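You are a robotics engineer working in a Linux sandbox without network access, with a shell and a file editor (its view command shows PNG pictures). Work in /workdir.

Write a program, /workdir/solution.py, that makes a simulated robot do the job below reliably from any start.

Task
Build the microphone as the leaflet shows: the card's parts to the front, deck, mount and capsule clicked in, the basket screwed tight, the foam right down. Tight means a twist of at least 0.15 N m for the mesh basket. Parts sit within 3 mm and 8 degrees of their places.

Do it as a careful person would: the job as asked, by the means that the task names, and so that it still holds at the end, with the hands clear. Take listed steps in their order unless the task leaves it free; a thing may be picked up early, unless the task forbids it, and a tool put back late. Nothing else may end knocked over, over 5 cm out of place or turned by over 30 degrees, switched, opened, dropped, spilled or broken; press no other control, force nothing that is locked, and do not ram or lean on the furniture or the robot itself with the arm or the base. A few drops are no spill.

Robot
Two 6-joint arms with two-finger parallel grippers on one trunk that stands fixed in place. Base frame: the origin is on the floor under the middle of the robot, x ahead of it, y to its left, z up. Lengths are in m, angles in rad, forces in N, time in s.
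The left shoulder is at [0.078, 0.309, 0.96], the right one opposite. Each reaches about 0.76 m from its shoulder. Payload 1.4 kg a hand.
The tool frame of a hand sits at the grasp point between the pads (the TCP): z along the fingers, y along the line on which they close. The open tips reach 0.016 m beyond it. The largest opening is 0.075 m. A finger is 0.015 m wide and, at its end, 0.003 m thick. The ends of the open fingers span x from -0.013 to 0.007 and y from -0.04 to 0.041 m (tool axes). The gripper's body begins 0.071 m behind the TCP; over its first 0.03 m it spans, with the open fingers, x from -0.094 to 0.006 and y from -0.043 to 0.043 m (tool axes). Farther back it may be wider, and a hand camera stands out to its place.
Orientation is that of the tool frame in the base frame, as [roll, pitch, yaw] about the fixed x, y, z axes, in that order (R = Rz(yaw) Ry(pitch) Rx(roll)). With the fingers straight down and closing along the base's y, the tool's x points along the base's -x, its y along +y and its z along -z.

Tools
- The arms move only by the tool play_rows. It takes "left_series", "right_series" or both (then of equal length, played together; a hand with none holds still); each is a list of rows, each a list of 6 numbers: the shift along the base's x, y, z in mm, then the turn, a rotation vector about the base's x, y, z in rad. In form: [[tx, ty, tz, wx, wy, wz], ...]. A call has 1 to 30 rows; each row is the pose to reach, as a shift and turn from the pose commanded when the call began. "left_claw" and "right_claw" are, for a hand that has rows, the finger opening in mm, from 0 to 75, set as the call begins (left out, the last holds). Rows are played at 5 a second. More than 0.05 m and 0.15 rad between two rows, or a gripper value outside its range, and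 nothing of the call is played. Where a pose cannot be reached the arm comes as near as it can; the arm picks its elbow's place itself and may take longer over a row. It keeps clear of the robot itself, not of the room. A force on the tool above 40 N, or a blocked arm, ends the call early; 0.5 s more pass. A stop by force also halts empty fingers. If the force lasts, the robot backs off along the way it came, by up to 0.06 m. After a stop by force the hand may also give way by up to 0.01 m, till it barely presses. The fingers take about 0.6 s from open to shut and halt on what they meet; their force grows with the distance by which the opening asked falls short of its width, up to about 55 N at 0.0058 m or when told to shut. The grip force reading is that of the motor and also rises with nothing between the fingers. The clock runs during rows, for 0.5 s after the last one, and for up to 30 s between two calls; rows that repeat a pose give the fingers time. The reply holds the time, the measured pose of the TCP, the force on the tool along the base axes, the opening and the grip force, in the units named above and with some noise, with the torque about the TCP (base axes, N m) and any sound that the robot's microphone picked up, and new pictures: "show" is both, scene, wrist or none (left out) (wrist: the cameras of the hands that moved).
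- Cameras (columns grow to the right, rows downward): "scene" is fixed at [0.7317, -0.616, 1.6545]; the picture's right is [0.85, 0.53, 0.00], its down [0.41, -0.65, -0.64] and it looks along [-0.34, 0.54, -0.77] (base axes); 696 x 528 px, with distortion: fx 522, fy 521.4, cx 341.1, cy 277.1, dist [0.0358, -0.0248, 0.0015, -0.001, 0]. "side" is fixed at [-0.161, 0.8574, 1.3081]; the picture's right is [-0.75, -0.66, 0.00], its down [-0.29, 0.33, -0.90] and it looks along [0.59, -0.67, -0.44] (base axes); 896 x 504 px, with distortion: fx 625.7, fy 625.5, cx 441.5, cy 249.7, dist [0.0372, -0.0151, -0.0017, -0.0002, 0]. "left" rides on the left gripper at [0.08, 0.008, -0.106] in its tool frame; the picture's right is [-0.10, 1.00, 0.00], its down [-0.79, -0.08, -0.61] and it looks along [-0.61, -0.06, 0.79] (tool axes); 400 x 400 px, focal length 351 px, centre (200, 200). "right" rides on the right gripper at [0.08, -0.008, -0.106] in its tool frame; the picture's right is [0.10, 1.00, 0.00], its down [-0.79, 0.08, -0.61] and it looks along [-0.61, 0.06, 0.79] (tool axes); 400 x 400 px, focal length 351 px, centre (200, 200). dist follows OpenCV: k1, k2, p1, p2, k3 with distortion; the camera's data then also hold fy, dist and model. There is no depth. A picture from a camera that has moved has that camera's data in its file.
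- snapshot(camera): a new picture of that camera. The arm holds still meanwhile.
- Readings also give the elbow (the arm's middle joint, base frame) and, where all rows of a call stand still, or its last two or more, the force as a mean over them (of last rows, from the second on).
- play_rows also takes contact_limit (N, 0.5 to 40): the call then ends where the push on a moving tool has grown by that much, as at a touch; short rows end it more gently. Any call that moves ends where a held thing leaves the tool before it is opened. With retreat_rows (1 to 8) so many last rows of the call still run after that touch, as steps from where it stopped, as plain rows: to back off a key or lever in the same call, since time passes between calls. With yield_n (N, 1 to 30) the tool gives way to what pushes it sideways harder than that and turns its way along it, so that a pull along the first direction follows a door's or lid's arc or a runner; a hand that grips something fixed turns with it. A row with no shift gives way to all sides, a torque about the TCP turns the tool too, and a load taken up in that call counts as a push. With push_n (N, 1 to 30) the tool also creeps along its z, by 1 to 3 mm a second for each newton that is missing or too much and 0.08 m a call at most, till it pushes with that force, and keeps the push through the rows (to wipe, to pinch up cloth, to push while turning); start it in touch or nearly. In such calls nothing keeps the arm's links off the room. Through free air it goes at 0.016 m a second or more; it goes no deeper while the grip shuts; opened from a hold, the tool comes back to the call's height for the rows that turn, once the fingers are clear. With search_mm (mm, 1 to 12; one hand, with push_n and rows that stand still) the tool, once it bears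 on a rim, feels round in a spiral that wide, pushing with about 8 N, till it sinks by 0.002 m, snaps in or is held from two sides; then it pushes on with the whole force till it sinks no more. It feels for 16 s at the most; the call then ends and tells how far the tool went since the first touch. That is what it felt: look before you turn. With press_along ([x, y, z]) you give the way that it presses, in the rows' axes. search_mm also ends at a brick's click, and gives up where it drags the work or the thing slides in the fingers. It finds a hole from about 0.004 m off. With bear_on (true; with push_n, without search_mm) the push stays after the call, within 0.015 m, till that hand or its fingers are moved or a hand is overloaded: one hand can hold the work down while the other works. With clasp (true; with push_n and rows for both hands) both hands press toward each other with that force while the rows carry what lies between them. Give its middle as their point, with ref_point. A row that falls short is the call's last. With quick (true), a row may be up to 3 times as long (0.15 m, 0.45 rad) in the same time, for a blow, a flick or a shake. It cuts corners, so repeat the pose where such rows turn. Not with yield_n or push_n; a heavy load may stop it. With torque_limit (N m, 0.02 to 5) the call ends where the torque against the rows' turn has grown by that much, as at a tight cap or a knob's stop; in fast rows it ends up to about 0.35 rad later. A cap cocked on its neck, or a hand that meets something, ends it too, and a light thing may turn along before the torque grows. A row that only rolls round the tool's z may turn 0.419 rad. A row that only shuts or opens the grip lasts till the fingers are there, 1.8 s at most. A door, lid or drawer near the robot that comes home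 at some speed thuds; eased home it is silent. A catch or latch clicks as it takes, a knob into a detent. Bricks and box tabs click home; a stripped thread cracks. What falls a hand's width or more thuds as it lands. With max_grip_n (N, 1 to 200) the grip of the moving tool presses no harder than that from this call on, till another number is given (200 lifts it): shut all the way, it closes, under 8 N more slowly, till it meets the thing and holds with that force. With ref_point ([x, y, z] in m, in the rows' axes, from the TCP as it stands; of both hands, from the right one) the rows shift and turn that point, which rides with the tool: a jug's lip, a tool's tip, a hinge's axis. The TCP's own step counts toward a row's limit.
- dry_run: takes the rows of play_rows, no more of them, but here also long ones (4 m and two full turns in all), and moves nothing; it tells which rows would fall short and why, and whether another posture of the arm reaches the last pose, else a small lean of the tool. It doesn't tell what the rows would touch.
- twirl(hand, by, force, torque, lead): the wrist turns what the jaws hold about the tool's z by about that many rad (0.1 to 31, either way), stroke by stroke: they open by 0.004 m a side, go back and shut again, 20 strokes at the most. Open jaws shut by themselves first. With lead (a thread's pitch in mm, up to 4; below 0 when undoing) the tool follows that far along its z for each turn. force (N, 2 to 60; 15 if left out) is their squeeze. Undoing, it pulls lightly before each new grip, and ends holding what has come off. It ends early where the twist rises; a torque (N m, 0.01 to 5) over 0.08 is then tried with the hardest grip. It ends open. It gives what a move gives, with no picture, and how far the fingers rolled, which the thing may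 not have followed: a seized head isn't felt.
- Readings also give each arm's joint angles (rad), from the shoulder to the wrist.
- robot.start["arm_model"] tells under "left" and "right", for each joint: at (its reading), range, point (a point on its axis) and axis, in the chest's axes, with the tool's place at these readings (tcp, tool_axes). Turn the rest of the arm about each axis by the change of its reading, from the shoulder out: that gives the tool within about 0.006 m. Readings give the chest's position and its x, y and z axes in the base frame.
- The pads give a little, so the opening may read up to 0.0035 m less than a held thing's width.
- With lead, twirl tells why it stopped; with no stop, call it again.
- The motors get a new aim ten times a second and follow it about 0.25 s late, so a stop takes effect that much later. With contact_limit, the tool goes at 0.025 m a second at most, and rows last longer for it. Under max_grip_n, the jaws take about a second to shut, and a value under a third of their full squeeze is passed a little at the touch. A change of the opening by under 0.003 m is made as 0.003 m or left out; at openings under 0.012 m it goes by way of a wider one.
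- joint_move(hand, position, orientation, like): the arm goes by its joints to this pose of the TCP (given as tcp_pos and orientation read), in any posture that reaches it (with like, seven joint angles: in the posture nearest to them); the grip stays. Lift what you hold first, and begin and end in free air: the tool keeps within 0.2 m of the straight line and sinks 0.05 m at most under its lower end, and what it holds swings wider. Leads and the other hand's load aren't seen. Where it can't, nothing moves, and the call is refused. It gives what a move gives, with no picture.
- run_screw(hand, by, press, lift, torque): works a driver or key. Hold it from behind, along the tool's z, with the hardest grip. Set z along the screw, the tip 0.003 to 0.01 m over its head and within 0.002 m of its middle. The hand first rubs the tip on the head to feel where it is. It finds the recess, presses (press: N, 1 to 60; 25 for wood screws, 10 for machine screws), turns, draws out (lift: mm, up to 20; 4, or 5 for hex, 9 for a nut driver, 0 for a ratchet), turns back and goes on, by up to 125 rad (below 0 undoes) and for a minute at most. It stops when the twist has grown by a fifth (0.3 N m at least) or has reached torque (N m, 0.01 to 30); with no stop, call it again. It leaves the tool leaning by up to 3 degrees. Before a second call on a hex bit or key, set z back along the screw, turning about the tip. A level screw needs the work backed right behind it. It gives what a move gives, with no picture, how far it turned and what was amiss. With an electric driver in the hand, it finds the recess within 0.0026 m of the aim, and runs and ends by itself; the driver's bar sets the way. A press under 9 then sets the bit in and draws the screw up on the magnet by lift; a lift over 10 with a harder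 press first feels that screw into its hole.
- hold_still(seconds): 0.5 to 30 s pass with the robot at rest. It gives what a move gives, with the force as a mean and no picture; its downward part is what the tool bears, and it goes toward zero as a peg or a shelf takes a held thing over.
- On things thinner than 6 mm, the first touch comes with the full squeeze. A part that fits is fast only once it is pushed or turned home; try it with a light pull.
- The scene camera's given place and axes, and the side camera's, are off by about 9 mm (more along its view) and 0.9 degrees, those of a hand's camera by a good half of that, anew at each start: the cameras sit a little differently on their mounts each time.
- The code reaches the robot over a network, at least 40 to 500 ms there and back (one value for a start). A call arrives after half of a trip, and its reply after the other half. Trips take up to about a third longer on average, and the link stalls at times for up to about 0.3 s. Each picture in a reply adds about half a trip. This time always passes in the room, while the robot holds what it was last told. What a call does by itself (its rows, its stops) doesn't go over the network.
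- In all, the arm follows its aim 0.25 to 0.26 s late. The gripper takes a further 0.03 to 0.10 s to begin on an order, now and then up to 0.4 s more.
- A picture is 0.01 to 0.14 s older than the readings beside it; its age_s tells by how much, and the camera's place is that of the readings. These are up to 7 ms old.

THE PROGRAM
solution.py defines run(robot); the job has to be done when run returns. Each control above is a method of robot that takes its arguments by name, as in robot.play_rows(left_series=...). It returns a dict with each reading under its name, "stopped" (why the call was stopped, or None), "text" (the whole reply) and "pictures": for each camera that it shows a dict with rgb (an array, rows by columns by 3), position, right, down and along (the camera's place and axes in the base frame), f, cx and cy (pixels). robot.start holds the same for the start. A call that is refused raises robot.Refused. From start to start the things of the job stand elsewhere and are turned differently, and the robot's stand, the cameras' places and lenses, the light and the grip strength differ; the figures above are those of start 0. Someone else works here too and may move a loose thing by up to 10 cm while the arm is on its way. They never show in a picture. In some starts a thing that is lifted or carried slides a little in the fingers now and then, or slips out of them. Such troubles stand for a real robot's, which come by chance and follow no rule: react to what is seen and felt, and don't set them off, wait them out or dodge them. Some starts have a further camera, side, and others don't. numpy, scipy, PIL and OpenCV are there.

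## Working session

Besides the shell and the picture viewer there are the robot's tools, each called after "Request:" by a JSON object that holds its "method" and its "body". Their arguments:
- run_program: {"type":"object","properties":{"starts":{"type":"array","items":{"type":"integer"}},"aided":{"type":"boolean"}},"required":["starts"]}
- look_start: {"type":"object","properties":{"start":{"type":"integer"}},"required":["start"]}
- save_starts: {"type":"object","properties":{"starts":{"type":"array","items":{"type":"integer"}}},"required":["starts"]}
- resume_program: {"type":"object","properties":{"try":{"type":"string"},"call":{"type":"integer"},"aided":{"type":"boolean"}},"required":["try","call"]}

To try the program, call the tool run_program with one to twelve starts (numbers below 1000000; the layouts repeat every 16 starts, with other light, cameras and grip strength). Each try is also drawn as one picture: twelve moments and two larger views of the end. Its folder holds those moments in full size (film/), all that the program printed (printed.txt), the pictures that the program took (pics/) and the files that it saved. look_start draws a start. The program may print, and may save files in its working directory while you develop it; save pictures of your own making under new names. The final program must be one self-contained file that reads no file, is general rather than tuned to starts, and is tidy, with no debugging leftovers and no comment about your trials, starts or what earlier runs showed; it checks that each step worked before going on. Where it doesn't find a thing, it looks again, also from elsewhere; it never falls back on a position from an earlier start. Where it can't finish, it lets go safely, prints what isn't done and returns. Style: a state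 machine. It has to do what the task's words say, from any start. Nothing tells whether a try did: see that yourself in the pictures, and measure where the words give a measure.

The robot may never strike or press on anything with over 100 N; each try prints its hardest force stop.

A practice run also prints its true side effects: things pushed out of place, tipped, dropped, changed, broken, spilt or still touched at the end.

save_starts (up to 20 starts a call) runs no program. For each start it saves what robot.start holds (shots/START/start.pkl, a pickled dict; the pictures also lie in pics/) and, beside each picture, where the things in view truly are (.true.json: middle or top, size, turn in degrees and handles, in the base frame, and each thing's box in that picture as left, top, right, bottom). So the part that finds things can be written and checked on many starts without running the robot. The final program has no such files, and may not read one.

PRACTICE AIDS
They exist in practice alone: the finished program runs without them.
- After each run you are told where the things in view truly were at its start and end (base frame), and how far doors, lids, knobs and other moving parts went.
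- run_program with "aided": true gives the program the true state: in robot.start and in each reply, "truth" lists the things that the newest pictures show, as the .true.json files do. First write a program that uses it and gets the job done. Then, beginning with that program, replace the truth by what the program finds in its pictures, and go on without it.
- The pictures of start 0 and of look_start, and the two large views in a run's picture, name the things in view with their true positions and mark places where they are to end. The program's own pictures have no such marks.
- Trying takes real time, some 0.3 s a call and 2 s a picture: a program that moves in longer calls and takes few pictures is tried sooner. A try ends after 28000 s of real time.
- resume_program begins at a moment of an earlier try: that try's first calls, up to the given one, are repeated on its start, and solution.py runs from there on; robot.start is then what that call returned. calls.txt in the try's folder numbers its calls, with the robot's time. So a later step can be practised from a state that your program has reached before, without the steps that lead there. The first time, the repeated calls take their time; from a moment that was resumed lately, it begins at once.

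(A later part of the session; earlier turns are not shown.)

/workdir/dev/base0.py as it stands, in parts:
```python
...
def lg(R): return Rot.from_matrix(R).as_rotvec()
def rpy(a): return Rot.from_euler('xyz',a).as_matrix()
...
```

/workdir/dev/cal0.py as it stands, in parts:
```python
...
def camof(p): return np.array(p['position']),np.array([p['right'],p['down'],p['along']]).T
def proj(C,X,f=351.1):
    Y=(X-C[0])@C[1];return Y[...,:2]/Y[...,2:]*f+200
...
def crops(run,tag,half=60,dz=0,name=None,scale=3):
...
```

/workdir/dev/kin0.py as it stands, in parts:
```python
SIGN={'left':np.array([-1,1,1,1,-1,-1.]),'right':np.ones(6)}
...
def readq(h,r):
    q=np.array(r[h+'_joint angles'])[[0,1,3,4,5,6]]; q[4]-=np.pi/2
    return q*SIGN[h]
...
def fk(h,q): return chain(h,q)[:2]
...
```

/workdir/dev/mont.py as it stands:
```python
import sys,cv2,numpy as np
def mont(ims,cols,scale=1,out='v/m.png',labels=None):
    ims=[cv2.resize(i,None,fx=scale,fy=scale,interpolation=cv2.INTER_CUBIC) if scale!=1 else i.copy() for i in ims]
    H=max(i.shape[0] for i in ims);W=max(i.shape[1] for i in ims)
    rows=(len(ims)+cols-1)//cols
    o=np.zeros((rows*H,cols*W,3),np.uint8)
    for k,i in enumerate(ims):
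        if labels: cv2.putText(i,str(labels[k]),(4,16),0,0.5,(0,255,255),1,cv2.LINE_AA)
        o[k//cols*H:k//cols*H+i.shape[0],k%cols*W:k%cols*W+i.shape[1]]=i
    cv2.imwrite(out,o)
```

View /workdir/start0/pics/000_scene.png

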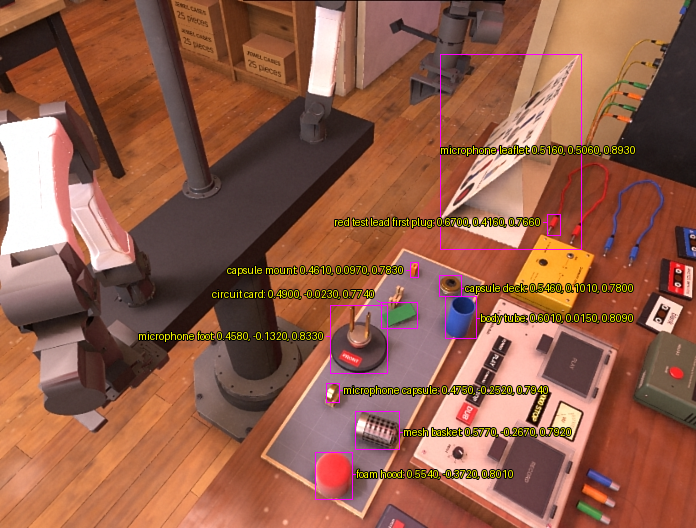

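```bash
cd /workdir && ls v && ls runs/004_start3 | head && cat shots/3/pics/000_scene.true.json | head -c 2500
```

```text
a.png
all0.png
all1.png
b.png
f.png
calls.txt
film
film.png
log.pkl
pics
printed.txt
solution.py
{"time_s": 0.0, "things": [{"name": "microphone foot", "centre": [0.376, -0.025, 0.833], "size": [0.112, 0.112, 0.128], "yaw": 149.0, "tilt": 0, "foot_top_z": [0.769, 0.897], "box": [311, 169, 363, 238]}, {"name": "circuit card", "centre": [0.348, 0.095, 0.802], "size": [0.032, 0.014, 0.066], "yaw": -89.0, "tilt": 1, "foot_top_z": [0.769, 0.835], "box": [321, 228, 331, 257]}, {"name": "body tube", "centre": [0.491, -0.006, 0.809], "size": [0.046, 0.046, 0.08], "yaw": 98.0, "tilt": 0, "foot_top_z": [0.769, 0.849], "box": [274, 180, 297, 222]}, {"name": "foam hood", "centre": [0.383, -0.31, 0.801], "size": [0.058, 0.058, 0.064], "yaw": -147.0, "tilt": 0, "foot_top_z": [0.769, 0.832], "box": [372, 136, 393, 166]}, {"name": "capsule deck", "centre": [0.437, 0.187, 0.78], "size": [0.046, 0.046, 0.022], "yaw": -89.0, "tilt": 0, "foot_top_z": [0.769, 0.791], "box": [256, 259, 279, 279]}, {"name": "capsule mount", "centre": [0.337, 0.198, 0.774], "size": [0.016, 0.011, 0.029], "yaw": 3.0, "tilt": 90, "foot_top_z": [0.769, 0.78], "box": [305, 280, 317, 295]}, {"name": "microphone capsule", "centre": [0.33, -0.177, 0.774], "size": [0.032, 0.01, 0.043], "yaw": 137.0, "tilt": 90, "foot_top_z": [0.769, 0.779], "box": [372, 186, 390, 197]}, {"name": "mesh basket", "centre": [0.451, -0.168, 0.804], "size": [0.046, 0.046, 0.07], "yaw": -89.0, "tilt": 0, "foot_top_z": [0.769, 0.839], "box": [322, 154, 342, 189]}, {"name": "microphone kit board", "centre": [0.402, -0.034, 0.779], "size": [0.56, 0.2, 0.039], "yaw": -89.0, "tilt": 0, "foot_top_z": [0.76, 0.799], "box": [237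, 152, 409, 313]}, {"name": "cassette deck dub button", "centre": [0.595, -0.075, 0.826], "handles": [[0.595, -0.075, 0.83]], "moves": "slides", "axis": [0.0, 0.0, -1.0], "now": -0.0, "shut_open": [0.0, 0.002], "box": [248, 163, 265, 174]}, {"name": "cassette deck input knob", "centre": [0.61, -0.145, 0.831], "handles": [[0.61, -0.145, 0.833]], "moves": "turns", "axis": [0.0, 0.0, -1.0], "pivot": [0.61, -0.145, 0.822], "now": 162.0, "shut_open": [0.0, 270.0], "box": [262, 146, 270, 156]}, {"name": "cassette deck stop button", "centre": [0.595, -0.035, 0.826], "handles": [[0.595, -0.035, 0.83]], "moves": "slides", "axis": [0.0, 0.0, -1.0], "now": -0.0, "shut_open": [0.0, 0.002], "box": [240, 171, 258, 184]}, {"name": "disc writer write button", "centre": [0.58, -0.287, 0.802], "handles": [[0.58, -0.287, 0.805]], "moves": "slides", "axis": [0.0, 0.0, -1.0], "now": -0.0, "shut_open": [0.0, 0.002], "box": [299,
```

```bash
cd /workdir && cat > dev/t1.py <<'E'
exec(open('dev/cal0.py').read())
d=pickle.load(open('runs/004_start3/log.pkl','rb'))
L=[l for l in d['log'] if l['tag']=='fing']
for l in L:
    h=l['hand'];r=l['reply'];p=r['pictures'][h];C=camof(p);P=np.array(r[h+'_tcp_pos']);R=rpy(r[h+'_orientation'])
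    print(h,r[h+'_grip_width'],(C[0]-P)@R*1e3,lg(R.T@C[1]))
l=[l for l in L if l['hand']=='left'][1];r=l['reply'];C=camof(r['pictures']['left']);P=np.array(r['left_tcp_pos']);R=rpy(r['left_orientation'])
cp=(C[0]-P)@R;cR=R.T@C[1]
A={'tip':((129,162),(183,158),(281,150),(225,154)),'okink':((96,211),(161,204),(316,189),(249,194)),'ikink':((137,185),(189,182),(278,175),(226,180)),'padend':((75,304),(162,300),(345,289),(253,293))}
for k,v in A.items():
    def f(x):
        o=[]
        for (s,w),uv in zip(((-1,.0601),(-1,.0149),(1,.0601),(1,.0149)),v):
            o+=list(proj((cp,cR),np.array([x[0],x[3]+s*(w/2+x[1]),x[2]]))-uv)
        return o
    s=least_squares(f,[0,0,0,0]);print(k,s.x*1e3,s.fun)
ims=[cv2.resize(l['reply']['pictures']['left']['rgb'][100:400,:,::-1],None,fx=1.5,fy=1.5) for l in L if l['hand']=='left']
mont([(255*(i/255.)**.5).astype(np.uint8) for i in (ims[1],ims[4])],2,1,'v/a.png')
E
python3 dev/t1.py
```

```text
left 0.075 [  77.63     6.777 -106.618] [-0.497 -0.546  1.601]
left 0.0601 [  78.178    7.408 -106.721] [-0.496 -0.547  1.602]
left 0.0449 [  78.298    7.407 -106.647] [-0.496 -0.547  1.602]
left 0.03 [  78.344    7.4   -106.459] [-0.497 -0.547  1.602]
left 0.0149 [  78.31     7.099 -106.657] [-0.496 -0.547  1.602]
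left 0.0 [  78.215    7.4   -106.635] [-0.496 -0.548  1.602]
left 0.0745 [  78.238    7.4   -106.538] [-0.496 -0.548  1.602]
right 0.075 [  79.136   -6.928 -106.286] [-0.534 -0.484  1.416]
right 0.0601 [  79.104   -7.245 -106.464] [-0.535 -0.484  1.416]
right 0.0449 [  78.892   -7.131 -106.637] [-0.533 -0.484  1.416]
right 0.03 [  78.99   -7.13 -106.66] [-0.533 -0.484  1.415]
right 0.0149 [  79.352   -6.825 -106.542] [-0.533 -0.483  1.415]
right 0.0 [  79.11   -7.13 -106.28] [-0.533 -0.483  1.415]
right 0.075 [  79.125   -6.927 -106.283] [-0.533 -0.484  1.417]
tip [ 4.698  1.197 18.153  1.832] [-0.005  0.447  0.028 -0.164 -0.085 -0.52   0.063  0.248]
okink [  5.328   7.658 -11.87    1.727] [ 0.195 -3.012 -0.5   -1.022  0.54   1.819 -0.244  2.101]
ikink [-8.032  0.58  18.867  2.014] [ 0.461  1.187 -0.356  0.035  0.328 -0.241 -0.432 -0.961]
padend [  4.987   4.072 -51.556   1.994] [ 0.181  0.696 -0.172 -0.617  0.073 -0.852 -0.081  0.798]
```

View /workdir/v/a.png

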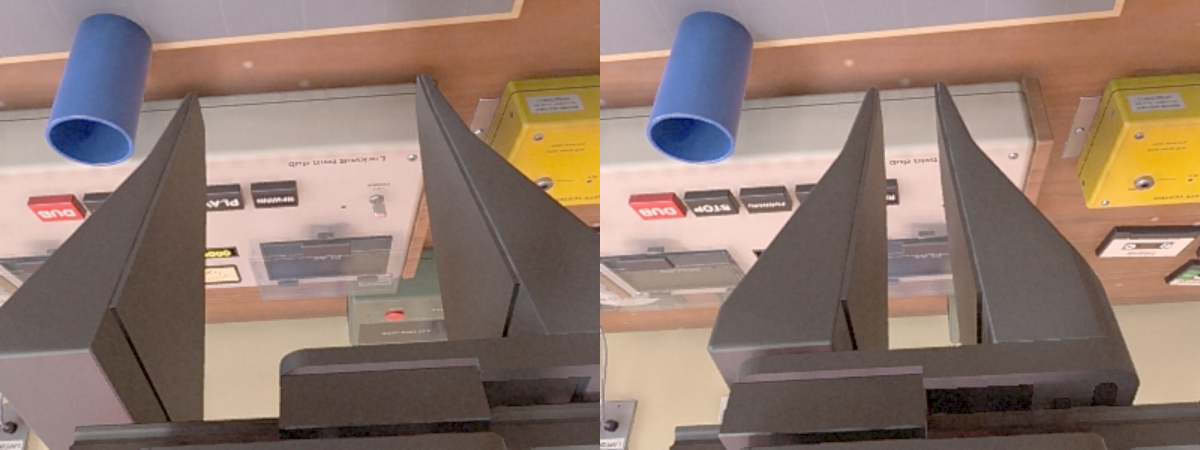

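```bash
cd /workdir
cat > dev/t2.py <<'E'
exec(open('dev/cal0.py').read())
d=pickle.load(open('runs/004_start3/log.pkl','rb'))
from collections import Counter
print(Counter(l['tag'] for l in d['log']))
o=crops('004_start3','microphone foot',half=110,dz=.025,scale=2)
print([i for i,_ in o])
mont([i for _,i in o[:6]],3,1,'v/a.png',[i for i,_ in o[:6]])
E
python3 dev/t2.py
```

```text
Counter({'': 86, 'fing': 14, 'microphone foot': 10, 'circuit card': 5, 'capsule deck': 4, 'capsule mount': 4, 'body tube': 4, 'microphone capsule': 4, 'mesh basket': 4, 'foam hood': 4})
[63, 66, 69, 72, 75, 88, 91, 94, 97, 100]
```

View /workdir/v/a.png

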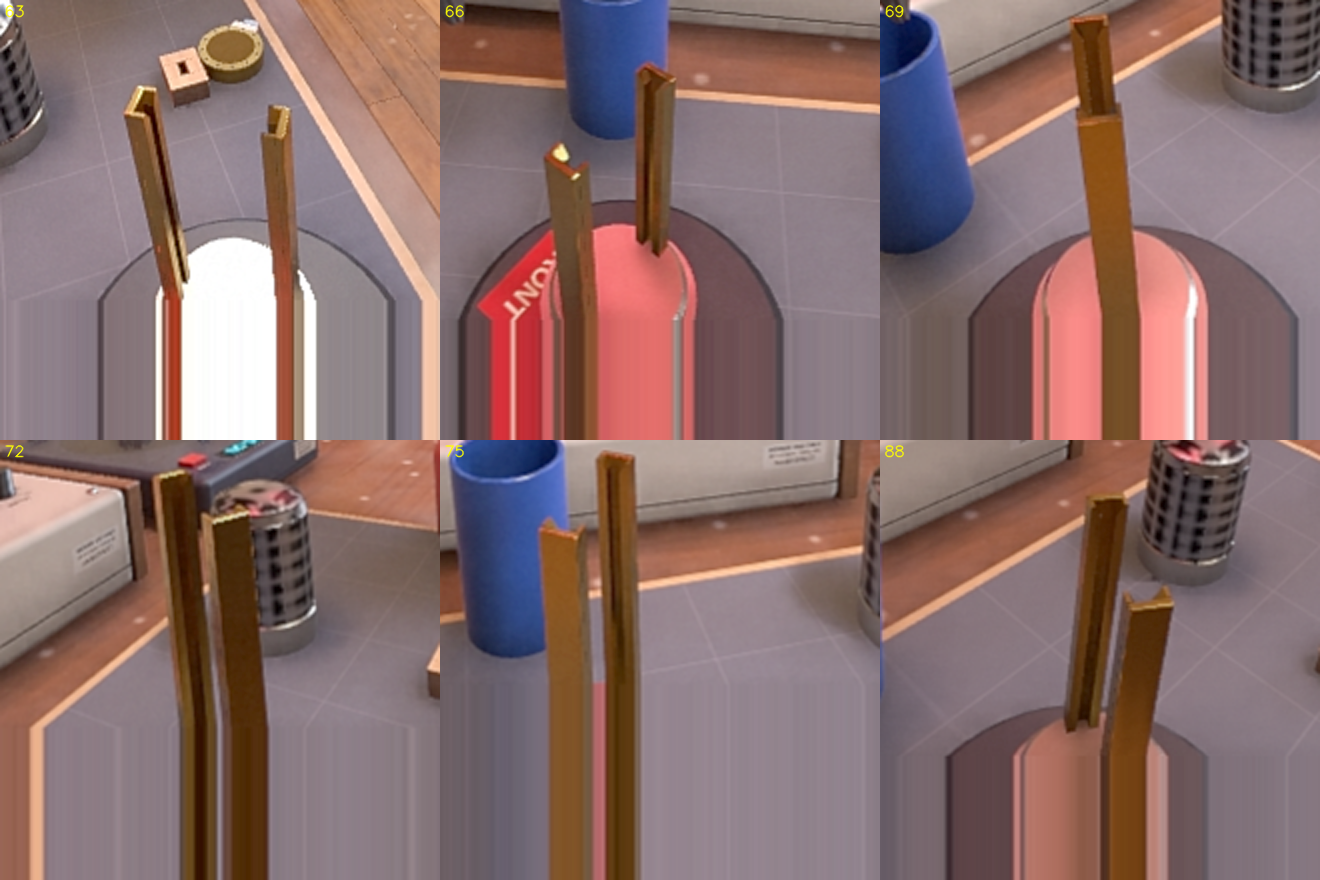

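```bash
cd /workdir && cat > dev/t3.py <<'E'
import json,glob,pickle,numpy as np
def things(S):
    T={}
    for f in glob.glob(f'shots/{S}/pics/*.true.json'):
        for t in json.load(open(f))['things']: T[t['name']]=t
    return T
if __name__=='__main__':
  for S in range(16):
    T=things(S);b=T['microphone kit board'];st=pickle.load(open(f'shots/{S}/start.pkl','rb'))
    def rel(n):
        t=T.get(n)
        if not t: return '-'
        return '(%.0f,%.0f,%d)'%((t['centre'][0]-b['centre'][0])*1e3,(t['centre'][1]-b['centre'][1])*1e3,t.get('yaw',0))
    print(S,b['centre'][:2],b['yaw'],'leaf',rel('microphone leaflet'),'foot',rel('microphone foot'),'tube',rel('body tube'),'foam',rel('foam hood'),'dub',rel('cassette deck dub button'),'L',np.round(st['left_tcp_pos'],2),'R',np.round(st['right_tcp_pos'],2))
  T=things(0);b=T['microphone kit board']
  for n,t in T.items():
    if 'size' in t: print(n,np.round(np.array(t['centre'])-[*b['centre'][:2],0],3),t['size'],t['yaw'])
E
python3 dev/t3.py
```

```text
Traceback (most recent call last):
  File "/workdir/dev/t3.py", line 9, in <module>
    T=things(S);b=T['microphone kit board'];st=pickle.load(open(f'shots/{S}/start.pkl','rb'))
                  ~^^^^^^^^^^^^^^^^^^^^^^^^
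KeyError: 'microphone kit board'
```

```bash
cd /workdir && python3 - <<'E'
import sys;sys.path.insert(0,'dev')
from t3 import *
for S in range(16):
    T=things(S);st=pickle.load(open(f'shots/{S}/start.pkl','rb'))
    b=T.get('microphone kit board',dict(centre=[0,0],yaw='?'))
    def rel(n):
        t=T.get(n)
        if not t: return '-'
        return '(%.0f,%.0f,%d)'%((t['centre'][0]-b['centre'][0])*1e3,(t['centre'][1]-b['centre'][1])*1e3,t.get('yaw',0))
    print(S,b['centre'][:2],b['yaw'],'leaf',rel('microphone leaflet'),'foot',rel('microphone foot'),'tube',rel('body tube'),'foam',rel('foam hood'),'dub',rel('cassette deck dub button'),'L',np.round(st['left_tcp_pos'],2),'R',np.round(st['right_tcp_pos'],2))
T=things(3);b=T['microphone kit board']
for n,t in T.items():
    if 'size' in t: print(n,np.round(np.array(t['centre'])-[*b['centre'][:2],0],3),t['size'],t['yaw'])
E
```

```text
0 [0, 0] ? leaf (516,506,-86) foot (458,-132,5) tube (601,15,-53) foam (554,-372,-170) dub - L [0.28 0.43 0.99] R [ 0.23 -0.49  0.99]
1 [0, 0] ? leaf (539,558,-88) foot (489,31,-15) tube (437,233,-11) foam (483,-203,-51) dub - L [0.24 0.49 0.99] R [ 0.28 -0.43  0.99]
2 [0, 0] ? leaf (465,574,-94) foot (479,9,154) tube (540,362,-1) foam (487,-210,17) dub - L [0.24 0.49 1.01] R [ 0.28 -0.43  0.99]
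3 [0.402, -0.034] -89.0 leaf - foot (-26,9,149) tube (89,28,98) foam (-19,-276,-147) dub (193,-41,0) L [0.25 0.12 1.02] R [ 0.3  -0.14  1.03]
4 [0.402, -0.185] -90.0 leaf - foot (-14,-32,170) tube (-11,327,70) foam (-76,-209,-76) dub (193,-40,0) L [0.27 0.04 1.  ] R [ 0.33 -0.29  1.  ]
5 [0.484, 0.057] -90.0 leaf - foot (20,-22,-56) tube (54,351,-17) foam (57,-324,170) dub - L [0.32 0.23 0.99] R [ 0.29 -0.41  0.99]
6 [0.454, 0.038] -89.0 leaf - foot (-31,-17,-115) tube (51,107,-155) foam (-21,-227,-144) dub - L [0.33 0.22 1.  ] R [ 0.28 -0.43  0.99]
7 [0, 0] ? leaf (536,479,-87) foot (542,-51,-177) tube (419,-110,-13) foam (493,-271,-159) dub - L [0.27 0.44 0.99] R [ 0.25 -0.47  0.99]
8 [0.46, -0.155] -90.0 leaf (26,536,-89) foot (-52,11,-72) tube (113,74,-89) foam (76,-360,112) dub (185,-70,0) L [0.3  0.41 0.99] R [ 0.32 -0.23  1.  ]
9 [0.475, -0.103] -89.0 leaf - foot (-71,20,-17) tube (-27,355,-135) foam (-53,-297,47) dub - L [0.3  0.13 1.  ] R [ 0.26 -0.46  0.99]
10 [0, 0] ? leaf (537,546,-87) foot (447,-91,-170) tube (442,279,-91) foam (557,-342,-109) dub - L [0.26 0.47 0.99] R [ 0.26 -0.46  0.99]
11 [0.46, 0.045] -90.0 leaf - foot (42,-15,75) tube (96,140,-117) foam (25,-350,-172) dub - L [0.3  0.15 1.  ] R [ 0.28 -0.42  0.99]
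12 [0.509, -0.116] -90.0 leaf (26,553,-93) foot (49,15,120) tube (88,138,-42) foam (-12,-269,48) dub - L [0.28 0.44 0.99] R [ 0.29 -0.15  1.02]
13 [0.419, 0.046] -90.0 leaf (-9,574,-92) foot (24,-22,-2) tube (-14,345,-176) foam (-109,-214,141) dub - L [0.31 0.29 0.99] R [ 0.29 -0.41  0.99]
14 [0.407, -0.101] -91.0 leaf - foot (-31,16,110) tube (47,134,-91) foam (-68,-249,80) dub (188,-24,0) L [0.27 0.07 1.  ] R [ 0.29 -0.16  1.  ]
15 [0.46, 0.03] -91.0 leaf - foot (50,66,-158) tube (37,331,-69) foam (41,-252,-153) dub - L [0.3  0.25 0.99] R [ 0.3  -0.4   0.99]
microphone foot [-0.026  0.009  0.833] [0.112, 0.112, 0.128] 149.0
circuit card [-0.054  0.129  0.802] [0.032, 0.014, 0.066] -89.0
body tube [0.089 0.028 0.809] [0.046, 0.046, 0.08] 98.0
foam hood [-0.019 -0.276  0.801] [0.058, 0.058, 0.064] -147.0
capsule deck [0.035 0.221 0.78 ] [0.046, 0.046, 0.022] -89.0
capsule mount [-0.065  0.232  0.774] [0.016, 0.011, 0.029] 3.0
microphone capsule [-0.072 -0.143  0.774] [0.032, 0.01, 0.043] 137.0
mesh basket [ 0.049 -0.134  0.804] [0.046, 0.046, 0.07] -89.0
microphone kit board [0.    0.    0.779] [0.56, 0.2, 0.039] -89.0
```

```bash
cd /workdir && cat >> dev/t1.py <<'E'
def onplane(uv,ax,val):
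    d=cR@np.r_[(np.array(uv)-200)/351.1,1];return (cp+d*(val-cp[ax])/d[ax])*1e3
for uv in((137,185),(136,250),(135,320),(135,380)): print('back L',onplane(uv,1,-.0301+.0018-.0005))
for uv in((278,175),(288,250),(298,326)): print('back R',onplane(uv,1,.0301+.0018+.0005))
for uv in((96,211),(0,305),(60,333),(75,304)): print('outer L60',onplane(uv,0,.005)-[0,1.8-30.05,0])
for uv in((161,204),(81,304),(72,332)): print('outer L15',onplane(uv,0,.005)-[0,1.8-7.45,0])
for uv in((249,194),(322,273),(358,354)): print('outer R15',onplane(uv,0,.005)-[0,1.8+7.45,0])
for S in range(16):
    st=pickle.load(open(f'shots/{S}/start.pkl','rb'))
    print(S,[np.round(np.abs(fk(h,readq(h,st))[0]-st[h+'_tcp_pos']).max()*1e3,1) for h in SIGN],st['chest position'],[round(st['pictures'][h]['f'],1) for h in SIGN],end='; ')
d=pickle.load(open('runs/004_start0/log.pkl','rb'))
ims=[cv2.rotate(p['rgb'][...,::-1].copy(),cv2.ROTATE_180) for l in d['log'] if l['tag']=='grip' for p in l['reply']['pictures'].values()]
print(len(ims));mont([(255*(i/255.)**.6).astype(np.uint8) for i in ims[:6]],3,1,'v/a.png')
E
python3 dev/t1.py | tail -18
```

```text
back L [ -7.659 -28.8    19.251]
back L [-22.705 -28.8    -5.58 ]
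back L [-36.867 -28.8   -28.732]
back L [-48.673 -28.8   -45.702]
back R [-7.775 32.4   18.309]
back R [-26.03   32.4    -8.199]
back R [-42.46   32.4   -31.567]
outer L60 [  5.     -7.59  -13.147]
outer L60 [  5.    -24.682 -50.197]
outer L60 [  5.     -5.327 -59.492]
outer L60 [  5.     -3.982 -51.35 ]
outer L15 [  5.     -7.597 -12.053]
outer L15 [  5.    -24.96  -51.464]
outer L15 [  5.    -24.991 -59.405]
outer R15 [  5.      7.838 -10.291]
outer R15 [  5.     22.666 -46.413]
outer R15 [  5.     24.129 -68.344]
0 [np.float64(0.3), np.float64(0.3)] [-0.0001, 0.0001, 0.9601] [351.1, 351.1]; 1 [np.float64(0.2), np.float64(0.2)] [-0.0002, 0.0001, 0.96] [351.1, 351.1]; 2 [np.float64(0.4), np.float64(0.1)] [-0.0, -0.0, 0.9599] [351.1, 351.1]; 3 [np.float64(0.2), np.float64(0.1)] [0.0001, -0.0001, 0.9601] [351.1, 351.1]; 4 [np.float64(0.3), np.float64(0.2)] [-0.0001, -0.0, 0.96] [351.1, 351.1]; 5 [np.float64(0.4), np.float64(0.6)] [0.0, 0.0, 0.96] [351.1, 351.1]; 6 [np.float64(0.5), np.float64(0.2)] [-0.0, -0.0, 0.9598] [351.1, 351.1]; 7 [np.float64(0.3), np.float64(0.5)] [-0.0001, 0.0001, 0.96] [351.1, 351.1]; 8 [np.float64(0.4), np.float64(0.1)] [0.0001, -0.0001, 0.9599] [351.1, 351.1]; 9 [np.float64(0.3), np.float64(0.4)] [-0.0, -0.0001, 0.9599] [351.1, 351.1]; 10 [np.float64(0.4), np.float64(0.3)] [0.0, -0.0, 0.96] [351.1, 351.1]; 11 [np.float64(0.5), np.float64(0.3)] [0.0002, 0.0, 0.96] [351.1, 351.1]; 12 [np.float64(0.2), np.float64(0.2)] [0.0002, 0.0, 0.9599] [351.1, 351.1]; 13 [np.float64(0.3), np.float64(0.3)] [0.0001, -0.0001, 0.9601] [351.1, 351.1]; 14 [np.float64(0.4), np.float64(0.3)] [0.0001, -0.0, 0.9598] [351.1, 351.1]; 15 [np.float64(0.3), np.float64(0.1)] [-0.0001, -0.0, 0.96] [351.1, 351.1]; 6
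```

View /workdir/v/a.png

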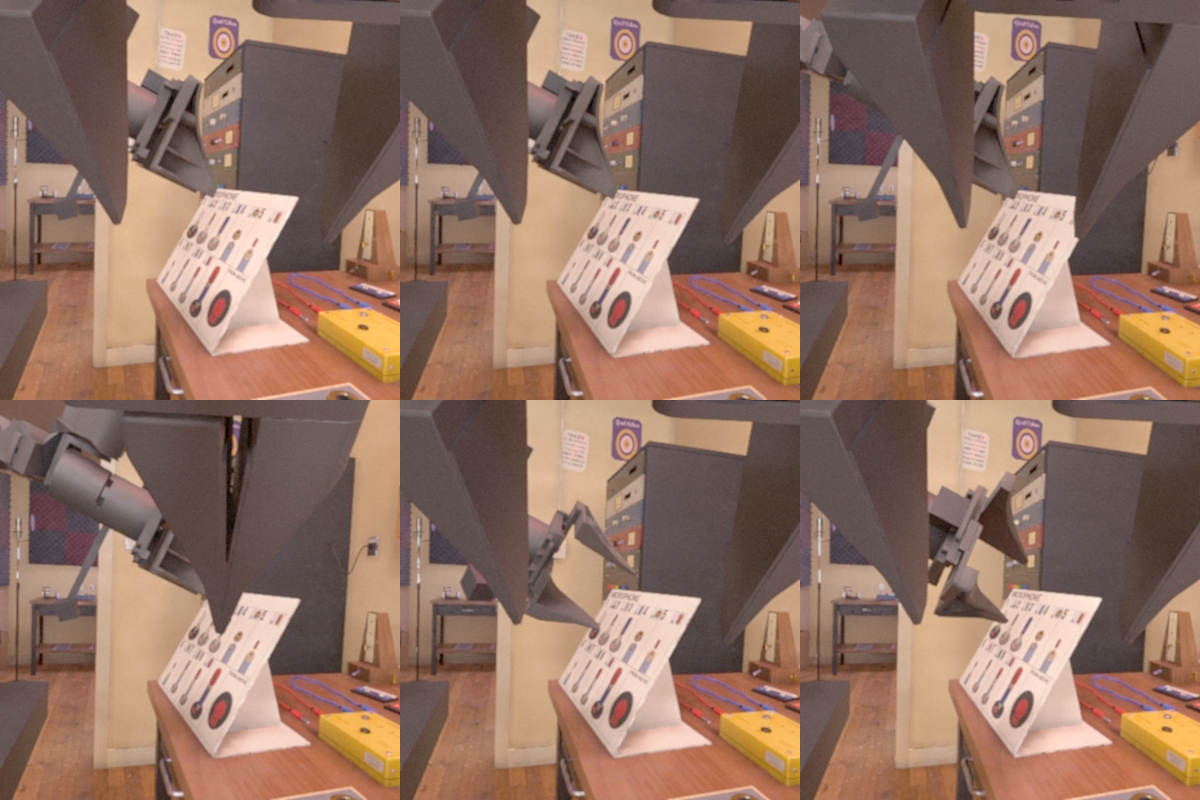

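```bash
cd /workdir && mkdir -p src && cat > src/m1_geom.py <<'E'
import itertools

import cv2
import numpy as np

# ----------------------------------------------------------------------------- rigid motions

X, Y, Z = np.eye(3)
ORIGIN = np.zeros(3)


def norm(v):
    return np.linalg.norm(v, axis=-1)


def unit(v):
    v = np.asarray(v, float)
    return v / np.maximum(norm(v), 1e-12)[..., None]


def rotation(vector):
    """Rotation matrices for rotation vectors."""
    v = np.asarray(vector, float)
    angle = np.maximum(norm(v), 1e-12)[..., None, None]
    cross = np.zeros(v.shape + (3,))
    cross[..., 2, 1], cross[..., 0, 2], cross[..., 1, 0] = v[..., 0], v[..., 1], v[..., 2]
    cross = (cross - np.swapaxes(cross, -1, -2)) / angle
    return np.eye(3) + np.sin(angle) * cross + (1 - np.cos(angle)) * (cross @ cross)


def rotation_vector(R):
    """Rotation vectors for rotation matrices that turn by less than half a turn."""
    v = np.stack([R[..., 2, 1] - R[..., 1, 2], R[..., 0, 2] - R[..., 2, 0], R[..., 1, 0] - R[..., 0, 1]], -1) / 2
    cos = (R[..., 0, 0] + R[..., 1, 1] + R[..., 2, 2] - 1) / 2
    return unit(v) * np.arctan2(norm(v), cos)[..., None]


def about(axis, angle):
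    return rotation(np.asarray(angle, float)[..., None] * axis)


def frame(position=ORIGIN, R=np.eye(3)):
    """Poses as 4 x 4 matrices."""
    position = np.asarray(position, float)
    T = np.zeros(np.broadcast_shapes(position.shape[:-1], R.shape[:-2]) + (4, 4))
    T[..., :3, :3], T[..., :3, 3], T[..., 3, 3] = R, position, 1
    return T


def turned(axis, angle):
    return frame(ORIGIN, about(axis, angle))


def small_motion(x):
    """The pose for a shift x[:3] and a rotation vector x[3:]."""
    return frame(x[..., :3], rotation(x[..., 3:6]))


def inverse(T):
    R = np.swapaxes(T[..., :3, :3], -1, -2)
    return frame(-(R @ T[..., :3, 3:])[..., 0], R)


def transform(T, points):
    return np.asarray(points, float) @ np.swapaxes(T[..., :3, :3], -1, -2) + (
        T[..., None, :3, 3] if np.ndim(points) > 1 else T[..., :3, 3])


def nudged(T, x):
    """T shifted by x[:3] and turned by x[3:] about its own origin, both in the outer axes."""
    return frame(T[..., :3, 3] + x[..., :3], rotation(x[..., 3:]) @ T[..., :3, :3])


def difference(A, B):
    """The nudge that takes B to A."""
    turn = A[..., :3, :3] @ np.swapaxes(B[..., :3, :3], -1, -2)
    return np.concatenate([A[..., :3, 3] - B[..., :3, 3], rotation_vector(turn)], -1)


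def shifted(T, shift):
    return frame(T[..., :3, 3] + shift, T[..., :3, :3])


def wrapped(angle, period=2 * np.pi):
    return (angle + period / 2) % period - period / 2


def heading(v):
    return np.arctan2(v[..., 1], v[..., 0])


def grid(*axes):
    """All combinations of the values on the axes, one flat array for each axis."""
    return [a.ravel() for a in np.meshgrid(*axes, indexing="ij")]


# ----------------------------------------------------------------------------- kinematics

HANDS = ("left", "right")
SHOULDER = {"left": np.array([0.06, 0.3, 0.96]), "right": np.array([0.06, -0.3, 0.96])}
JOINT_SIGN = {"left": np.array([-1., 1, 1, 1, -1, -1]), "right": np.ones(6)}
SHOULDER_REACH, UPPER_ARM, WRIST_LINK = 0.02, 0.264, 0.074
FOREARM = np.array([0.245, 0, 0.06])
WRIST_TO_TCP = np.array([0.044, 0, 0.1663])
FINGERS_DOWN = np.diag([-1., 1, -1])
JOINT_LOW = np.array([-2.3, -1.4, 0.42, -1.47, -1.35, -1.99])
JOINT_HIGH = np.array([2.3, 1.95, 2.92, 1.47, 1.35, 1.99])


def chain(q):
    """Tool pose, joint places and joint axes in the shoulder's frame."""
    q = np.asarray(q, float)
    R1 = about(Z, q[..., 0])
    pitch = np.cumsum(q[..., 1:4], -1) - np.array([0, 0.5, 1]) * np.pi
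    R2, R3, R4 = np.moveaxis(R1[..., None, :, :] @ about(Y, pitch), -3, 0)
    p2 = R1[..., 0] * SHOULDER_REACH
    p3 = p2 + R2[..., 2] * UPPER_ARM
    p4 = p3 + R3 @ FOREARM
    p5 = p4 - R4[..., 2] * WRIST_LINK
    R = R4 @ about(X, -q[..., 4]) @ about(Z, -q[..., 5]) @ FINGERS_DOWN
    places = np.stack([0 * p2, p2, p3, p4, p5, p5], -2)
    axes = np.stack([R1[..., 2], R1[..., 1], R1[..., 1], R1[..., 1], -R4[..., 0], R[..., 2]], -2)
    return frame(p5 + R @ WRIST_TO_TCP, R), places, axes


def jacobian(q, point=ORIGIN):
    """Shift of a point of the tool, and its turn, for each joint's turn."""
    tool, places, axes = chain(q)
    lever = (tool[..., :3, 3] + tool[..., :3, :3] @ point)[..., None, :] - places
    return np.swapaxes(np.concatenate([np.cross(axes, lever), axes], -1), -1, -2)


def solve_joints(T):
    """Joint angles for tool poses in the shoulder's frame; NaN where the arm is too short."""
    wrist = T[..., :3, 3] - T[..., :3, :3] @ WRIST_TO_TCP
    q1 = heading(wrist)
    M = about(Z, -q1) @ T[..., :3, :3] @ FINGERS_DOWN
    q5 = np.arcsin(np.clip(M[..., 1, 2], -1, 1))
    q6 = np.arctan2(-M[..., 1, 0], M[..., 1, 1])
    pitch = np.arctan2(M[..., 0, 2], M[..., 2, 2])
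    out = norm(wrist[..., :2]) - SHOULDER_REACH + WRIST_LINK * np.sin(pitch)
    up = wrist[..., 2] + WRIST_LINK * np.cos(pitch)
    forearm = norm(FOREARM)
    cos = (out ** 2 + up ** 2 - UPPER_ARM ** 2 - forearm ** 2) / (2 * UPPER_ARM * forearm)
    bend = np.where(np.abs(cos) < 1, np.arccos(np.clip(cos, -1, 1)), np.nan)
    q2 = np.arctan2(out, up) - np.arctan2(forearm * np.sin(bend), UPPER_ARM + forearm * np.cos(bend))
    q3 = bend + np.arctan2(FOREARM[2], FOREARM[0])
    return np.stack([q1, q2, q3, pitch + np.pi - q2 - q3, q5, q6], -1)


def tool_axes(azimuth, tilt, roll=0.0):
    """Fingers tilted from straight down toward the azimuth, then rolled about themselves."""
    return about(Z, azimuth) @ about(Y, -np.asarray(tilt)) @ FINGERS_DOWN @ about(Z, roll)
E
cat > dev/t4.py <<'E'
exec(open('src/m1_geom.py').read())
import pickle
from scipy.optimize import least_squares
np.set_printoptions(precision=2,suppress=True,linewidth=170)
c=pickle.load(open('dev/cal.pkl','rb'))
print(type(c), (list(c.keys()) if isinstance(c,dict) else len(c)))
v=c[list(c.keys())[0]] if isinstance(c,dict) else c
print(len(v),[ (type(a),np.shape(a) if not isinstance(a,(tuple,dict)) else len(a)) for a in v[0]])
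q=np.random.uniform(JOINT_LOW,JOINT_HIGH,(5,6));print(np.abs(solve_joints(chain(q)[0])-q).max(1))
E
python3 dev/t4.py
```

```text
<class 'dict'> [(0, 'left'), (0, 'right'), (3, 'left'), (3, 'right'), (11, 'left'), (11, 'right')]
26 [(<class 'str'>, ()), (<class 'str'>, ()), (<class 'str'>, ()), (<class 'str'>, ()), (<class 'str'>, ()), (<class 'str'>, ())]
[0.   6.28 0.   0.   3.14]
```

```bash
cd /workdir && cat > dev/t4.py <<'E'
exec(open('src/m1_geom.py').read())
import pickle
from scipy.optimize import least_squares
np.set_printoptions(precision=2,suppress=True,linewidth=170)
c=pickle.load(open('dev/cal.pkl','rb'))
o=c[(3,'left')][0];print({k:(np.shape(v) if not isinstance(v,tuple) else [np.shape(a) for a in v]) for k,v in o.items()})
d=pickle.load(open('runs/003_start3/log.pkl','rb'))
print(d['log'][5].keys()); r=d['log'][5]['reply']
print(r['left_joint angles'],r['left_tcp_pos'],r['left_orientation'],r['left_elbow'])
for l in d['log']:
    if l['tag']=='cal':
        p=list(l['reply']['pictures'].values())[0];print({k:v for k,v in p.items() if k!='rgb'});print(l['reply']['text']);break
E
python3 dev/t4.py
```

```text
{'q': (6,), 'C': [(3,), (3, 3)], 'x': (6,), 'H': (6, 6), 'e': (6,), 'rgb': (400, 400, 3)}
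dict_keys(['name', 'tag', 'args', 'reply', 'cmd', 'qc', 'hand', 'qs'])
[0.768, -0.005, 0.0, 1.852, 1.227, 1.574, -0.155] [0.2401, 0.136, 0.9725] [3.128, 0.067, 2.216] [0.073, 0.287, 1.224]
{'position': array([0.27, 0.14, 1.08]), 'right': array([ 0.85,  0.52, -0.03]), 'down': array([ 0.46, -0.73,  0.5 ]), 'along': array([ 0.23, -0.44, -0.87]), 'f': 351.1, 'cx': 200.0, 'cy': 200.0, 'age_s': 0.022}
clock: 8.7
left_tcp_pos: [0.3003, 0.0804, 0.9601]
left_orientation: [-3.12, -0.136, 2.211]
left_contact_force: [-5.8, 5.8, -3.3]
left_mean force: [-5.39, 5.45, -2.78]
left_wrist_torque: [-0.02, -0.08, 0.05]
left_grip_width: 0.075
left_gripper_force: 0.1
left_joint angles: [0.763, 0.513, 0.0, 1.29, 1.477, 1.573, -0.166]
left_elbow: [0.1678, 0.1969, 1.1899]
right_tcp_pos: [0.2004, -0.36, 1.0017]
right_orientation: [-3.141, -0.017, 3.129]
right_contact_force: [4.3, 0.3, 2.8]
right_mean force: [4.14, 0.27, 3.01]
right_wrist_torque: [0.02, 0.08, -0.03]
right_grip_width: 0.075
right_gripper_force: 0.1
right_joint angles: [-0.312, -0.281, 0.0, 1.983, 1.456, 1.576, -0.3]
right_elbow: [0.01, -0.2839, 1.214]
left joints allow a turn about the tool's z of: [1.92, -2.269]
chest position: [0.0001, -0.0001, 0.9601]
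chest axes: [[1.0, 0.0, 0.0], [0.0, 1.0, 0.0], [0.0, 0.0, 1.0]]
```

```bash
cd /workdir && cat > dev/t4.py <<'E'
exec(open('src/m1_geom.py').read())
import pickle
from scipy.optimize import least_squares
np.set_printoptions(precision=1,suppress=True,linewidth=170)
c=pickle.load(open('dev/cal.pkl','rb'))
COM=np.array([-.03,0,-.1])
def true_cam(h,q,s,th,M):
    T,P,A=chain(q);com=T[...,:3,3]+T[...,:3,:3]@COM
    lever=(A*np.cross(com[...,None,:]-P,-Z)).sum(-1)
    qt=q+th[:6]+lever*np.r_[0,th[18:23]]+s*th[23:29]
    return frame(SHOULDER[h])@small_motion(th[6:12])@chain(qt)[0]@M@small_motion(th[12:18])
mean=np.r_[np.zeros(18),0,0,.15,.15,.15,np.array([3.4,1.5,.7,2,1.7,1.4])*1e-3]
sd=np.r_[[.03]*6,[.005]*3,[.004]*3,[.004]*3,[.008]*3,.05,.05,.1,.1,.1,[.002]*6]
for (S,h),O in c.items():
    q=np.array([o['q'] for o in O]);C=np.array([frame(o['C'][0],o['C'][1]) for o in O]);x=np.array([o['x'] for o in O]);s=np.clip(np.array([o['e'] for o in O])/.003,-1,1)
    Ms=inverse(frame(SHOULDER[h])@chain(q)[0])@C;M=nudged(Ms[0],difference(Ms,Ms[0]).mean(0))
    Ct=nudged(C,x);L=[np.linalg.cholesky(np.linalg.inv(np.linalg.inv(o['H'])+np.diag(np.r_[[.0003]*3,[.001]*3]**2))).T for o in O]
    def f(z):
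        d=difference(true_cam(h,q,s,mean+z*sd,M),Ct);return np.r_[np.concatenate([l@e for l,e in zip(L,d)]),z]
    r=least_squares(f,0*mean,loss='soft_l1');th=mean+r.x*sd;d=difference(true_cam(h,q,s,th,M),Ct)
    print(S,h,'mountnoise',difference(Ms,M).std(0)*1e3,'res',np.median(np.abs(d),0)*1.48e3);print('   ',th[:6]*1e3,th[6:12]*1e3,th[12:18]*1e3,th[18:23]*1e3,th[23:]*1e3)
E
python3 dev/t4.py
```

```text
0 left mountnoise [0.2 0.5 0.2 0.8 1.1 0.9] res [0.3 0.5 0.8 1.2 1.5 1.5]
    [ -5.  -17.9  10.8  45.4   3.8   4.9] [13.2  2.  -5.6  2.6 -7.8 -0.1] [-6.  -0.3  2.2  2.2 -4.5 -0.5] [ 29.4  -9.5 138.5 153.9 139.1] [2.3 1.5 0.2 2.4 2.4 1.5]
0 right mountnoise [0.3 0.2 0.2 0.7 1.  0.7] res [0.6 1.5 1.1 2.7 1.7 2.5]
    [-3.5  0.5 11.1 32.5  6.2 21.4] [  7.3   2.1  -6.6   0.7 -15.   -0.1] [ 8.  -3.2  8.3 -2.4 -4.4 -4.1] [  7.2 -14.1  22.8 130.8 151.9] [3.  1.7 1.1 3.1 2.1 0.9]
3 left mountnoise [0.2 0.6 0.2 0.9 1.  0.8] res [0.3 0.5 0.5 1.6 2.  1.5]
    [-10.8  -0.5   3.5 -49.9 -38.9 -36. ] [-10.8  -1.6  -0.6   0.5 -13.5  -0.2] [-2.5  1.4 -2.8  1.5  3.9  2. ] [ 24.5  -1.  208.6  80.  148.4] [2.5 0.7 0.6 0.9 1.8 0.4]
3 right mountnoise [0.4 0.3 0.2 0.6 0.8 1. ] res [0.7 0.5 0.5 1.4 1.7 1.3]
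    [-19.8  13.5  14.   75.2 -31.2 -36.8] [ 18.2   2.4  -4.2  -3.1 -28.   -0.3] [ 1.7 -0.7 -5.6  3.7  2.5 -1.2] [ 14.4  -2.3 165.  136.8 143.1] [2.7 2.4 1.3 1.6 2.2 1.1]
11 left mountnoise [0.2 0.5 0.2 0.9 1.1 0.8] res [0.4 0.6 0.4 1.9 1.1 1.3]
    [ -8.8 -15.7  -1.   48.1 -31.8 -11.2] [ 9.9 -2.  -3.3 -0.4 -4.3 -0.2] [ 0.9 -2.5 -2.9  1.6  0.7 -1. ] [ 38.3   3.7 148.5 133.8 163.4] [2.8 2.5 0.7 2.4 2.5 1.6]
11 right mountnoise [0.3 0.2 0.2 0.8 1.  0.8] res [0.5 0.6 0.6 1.7 2.4 0.8]
    [  4.6  -1.9  -1.4 -12.1   9.4  -5.5] [ -3.    0.6  -3.1  -1.4 -18.4   0.1] [-2.3  2.5  8.2 -1.8 -5.  -2.8] [ 44.7   3.8 130.5 190.6 145.4] [ 2.4  0.7 -0.1  1.6  2.4  0.9]
```

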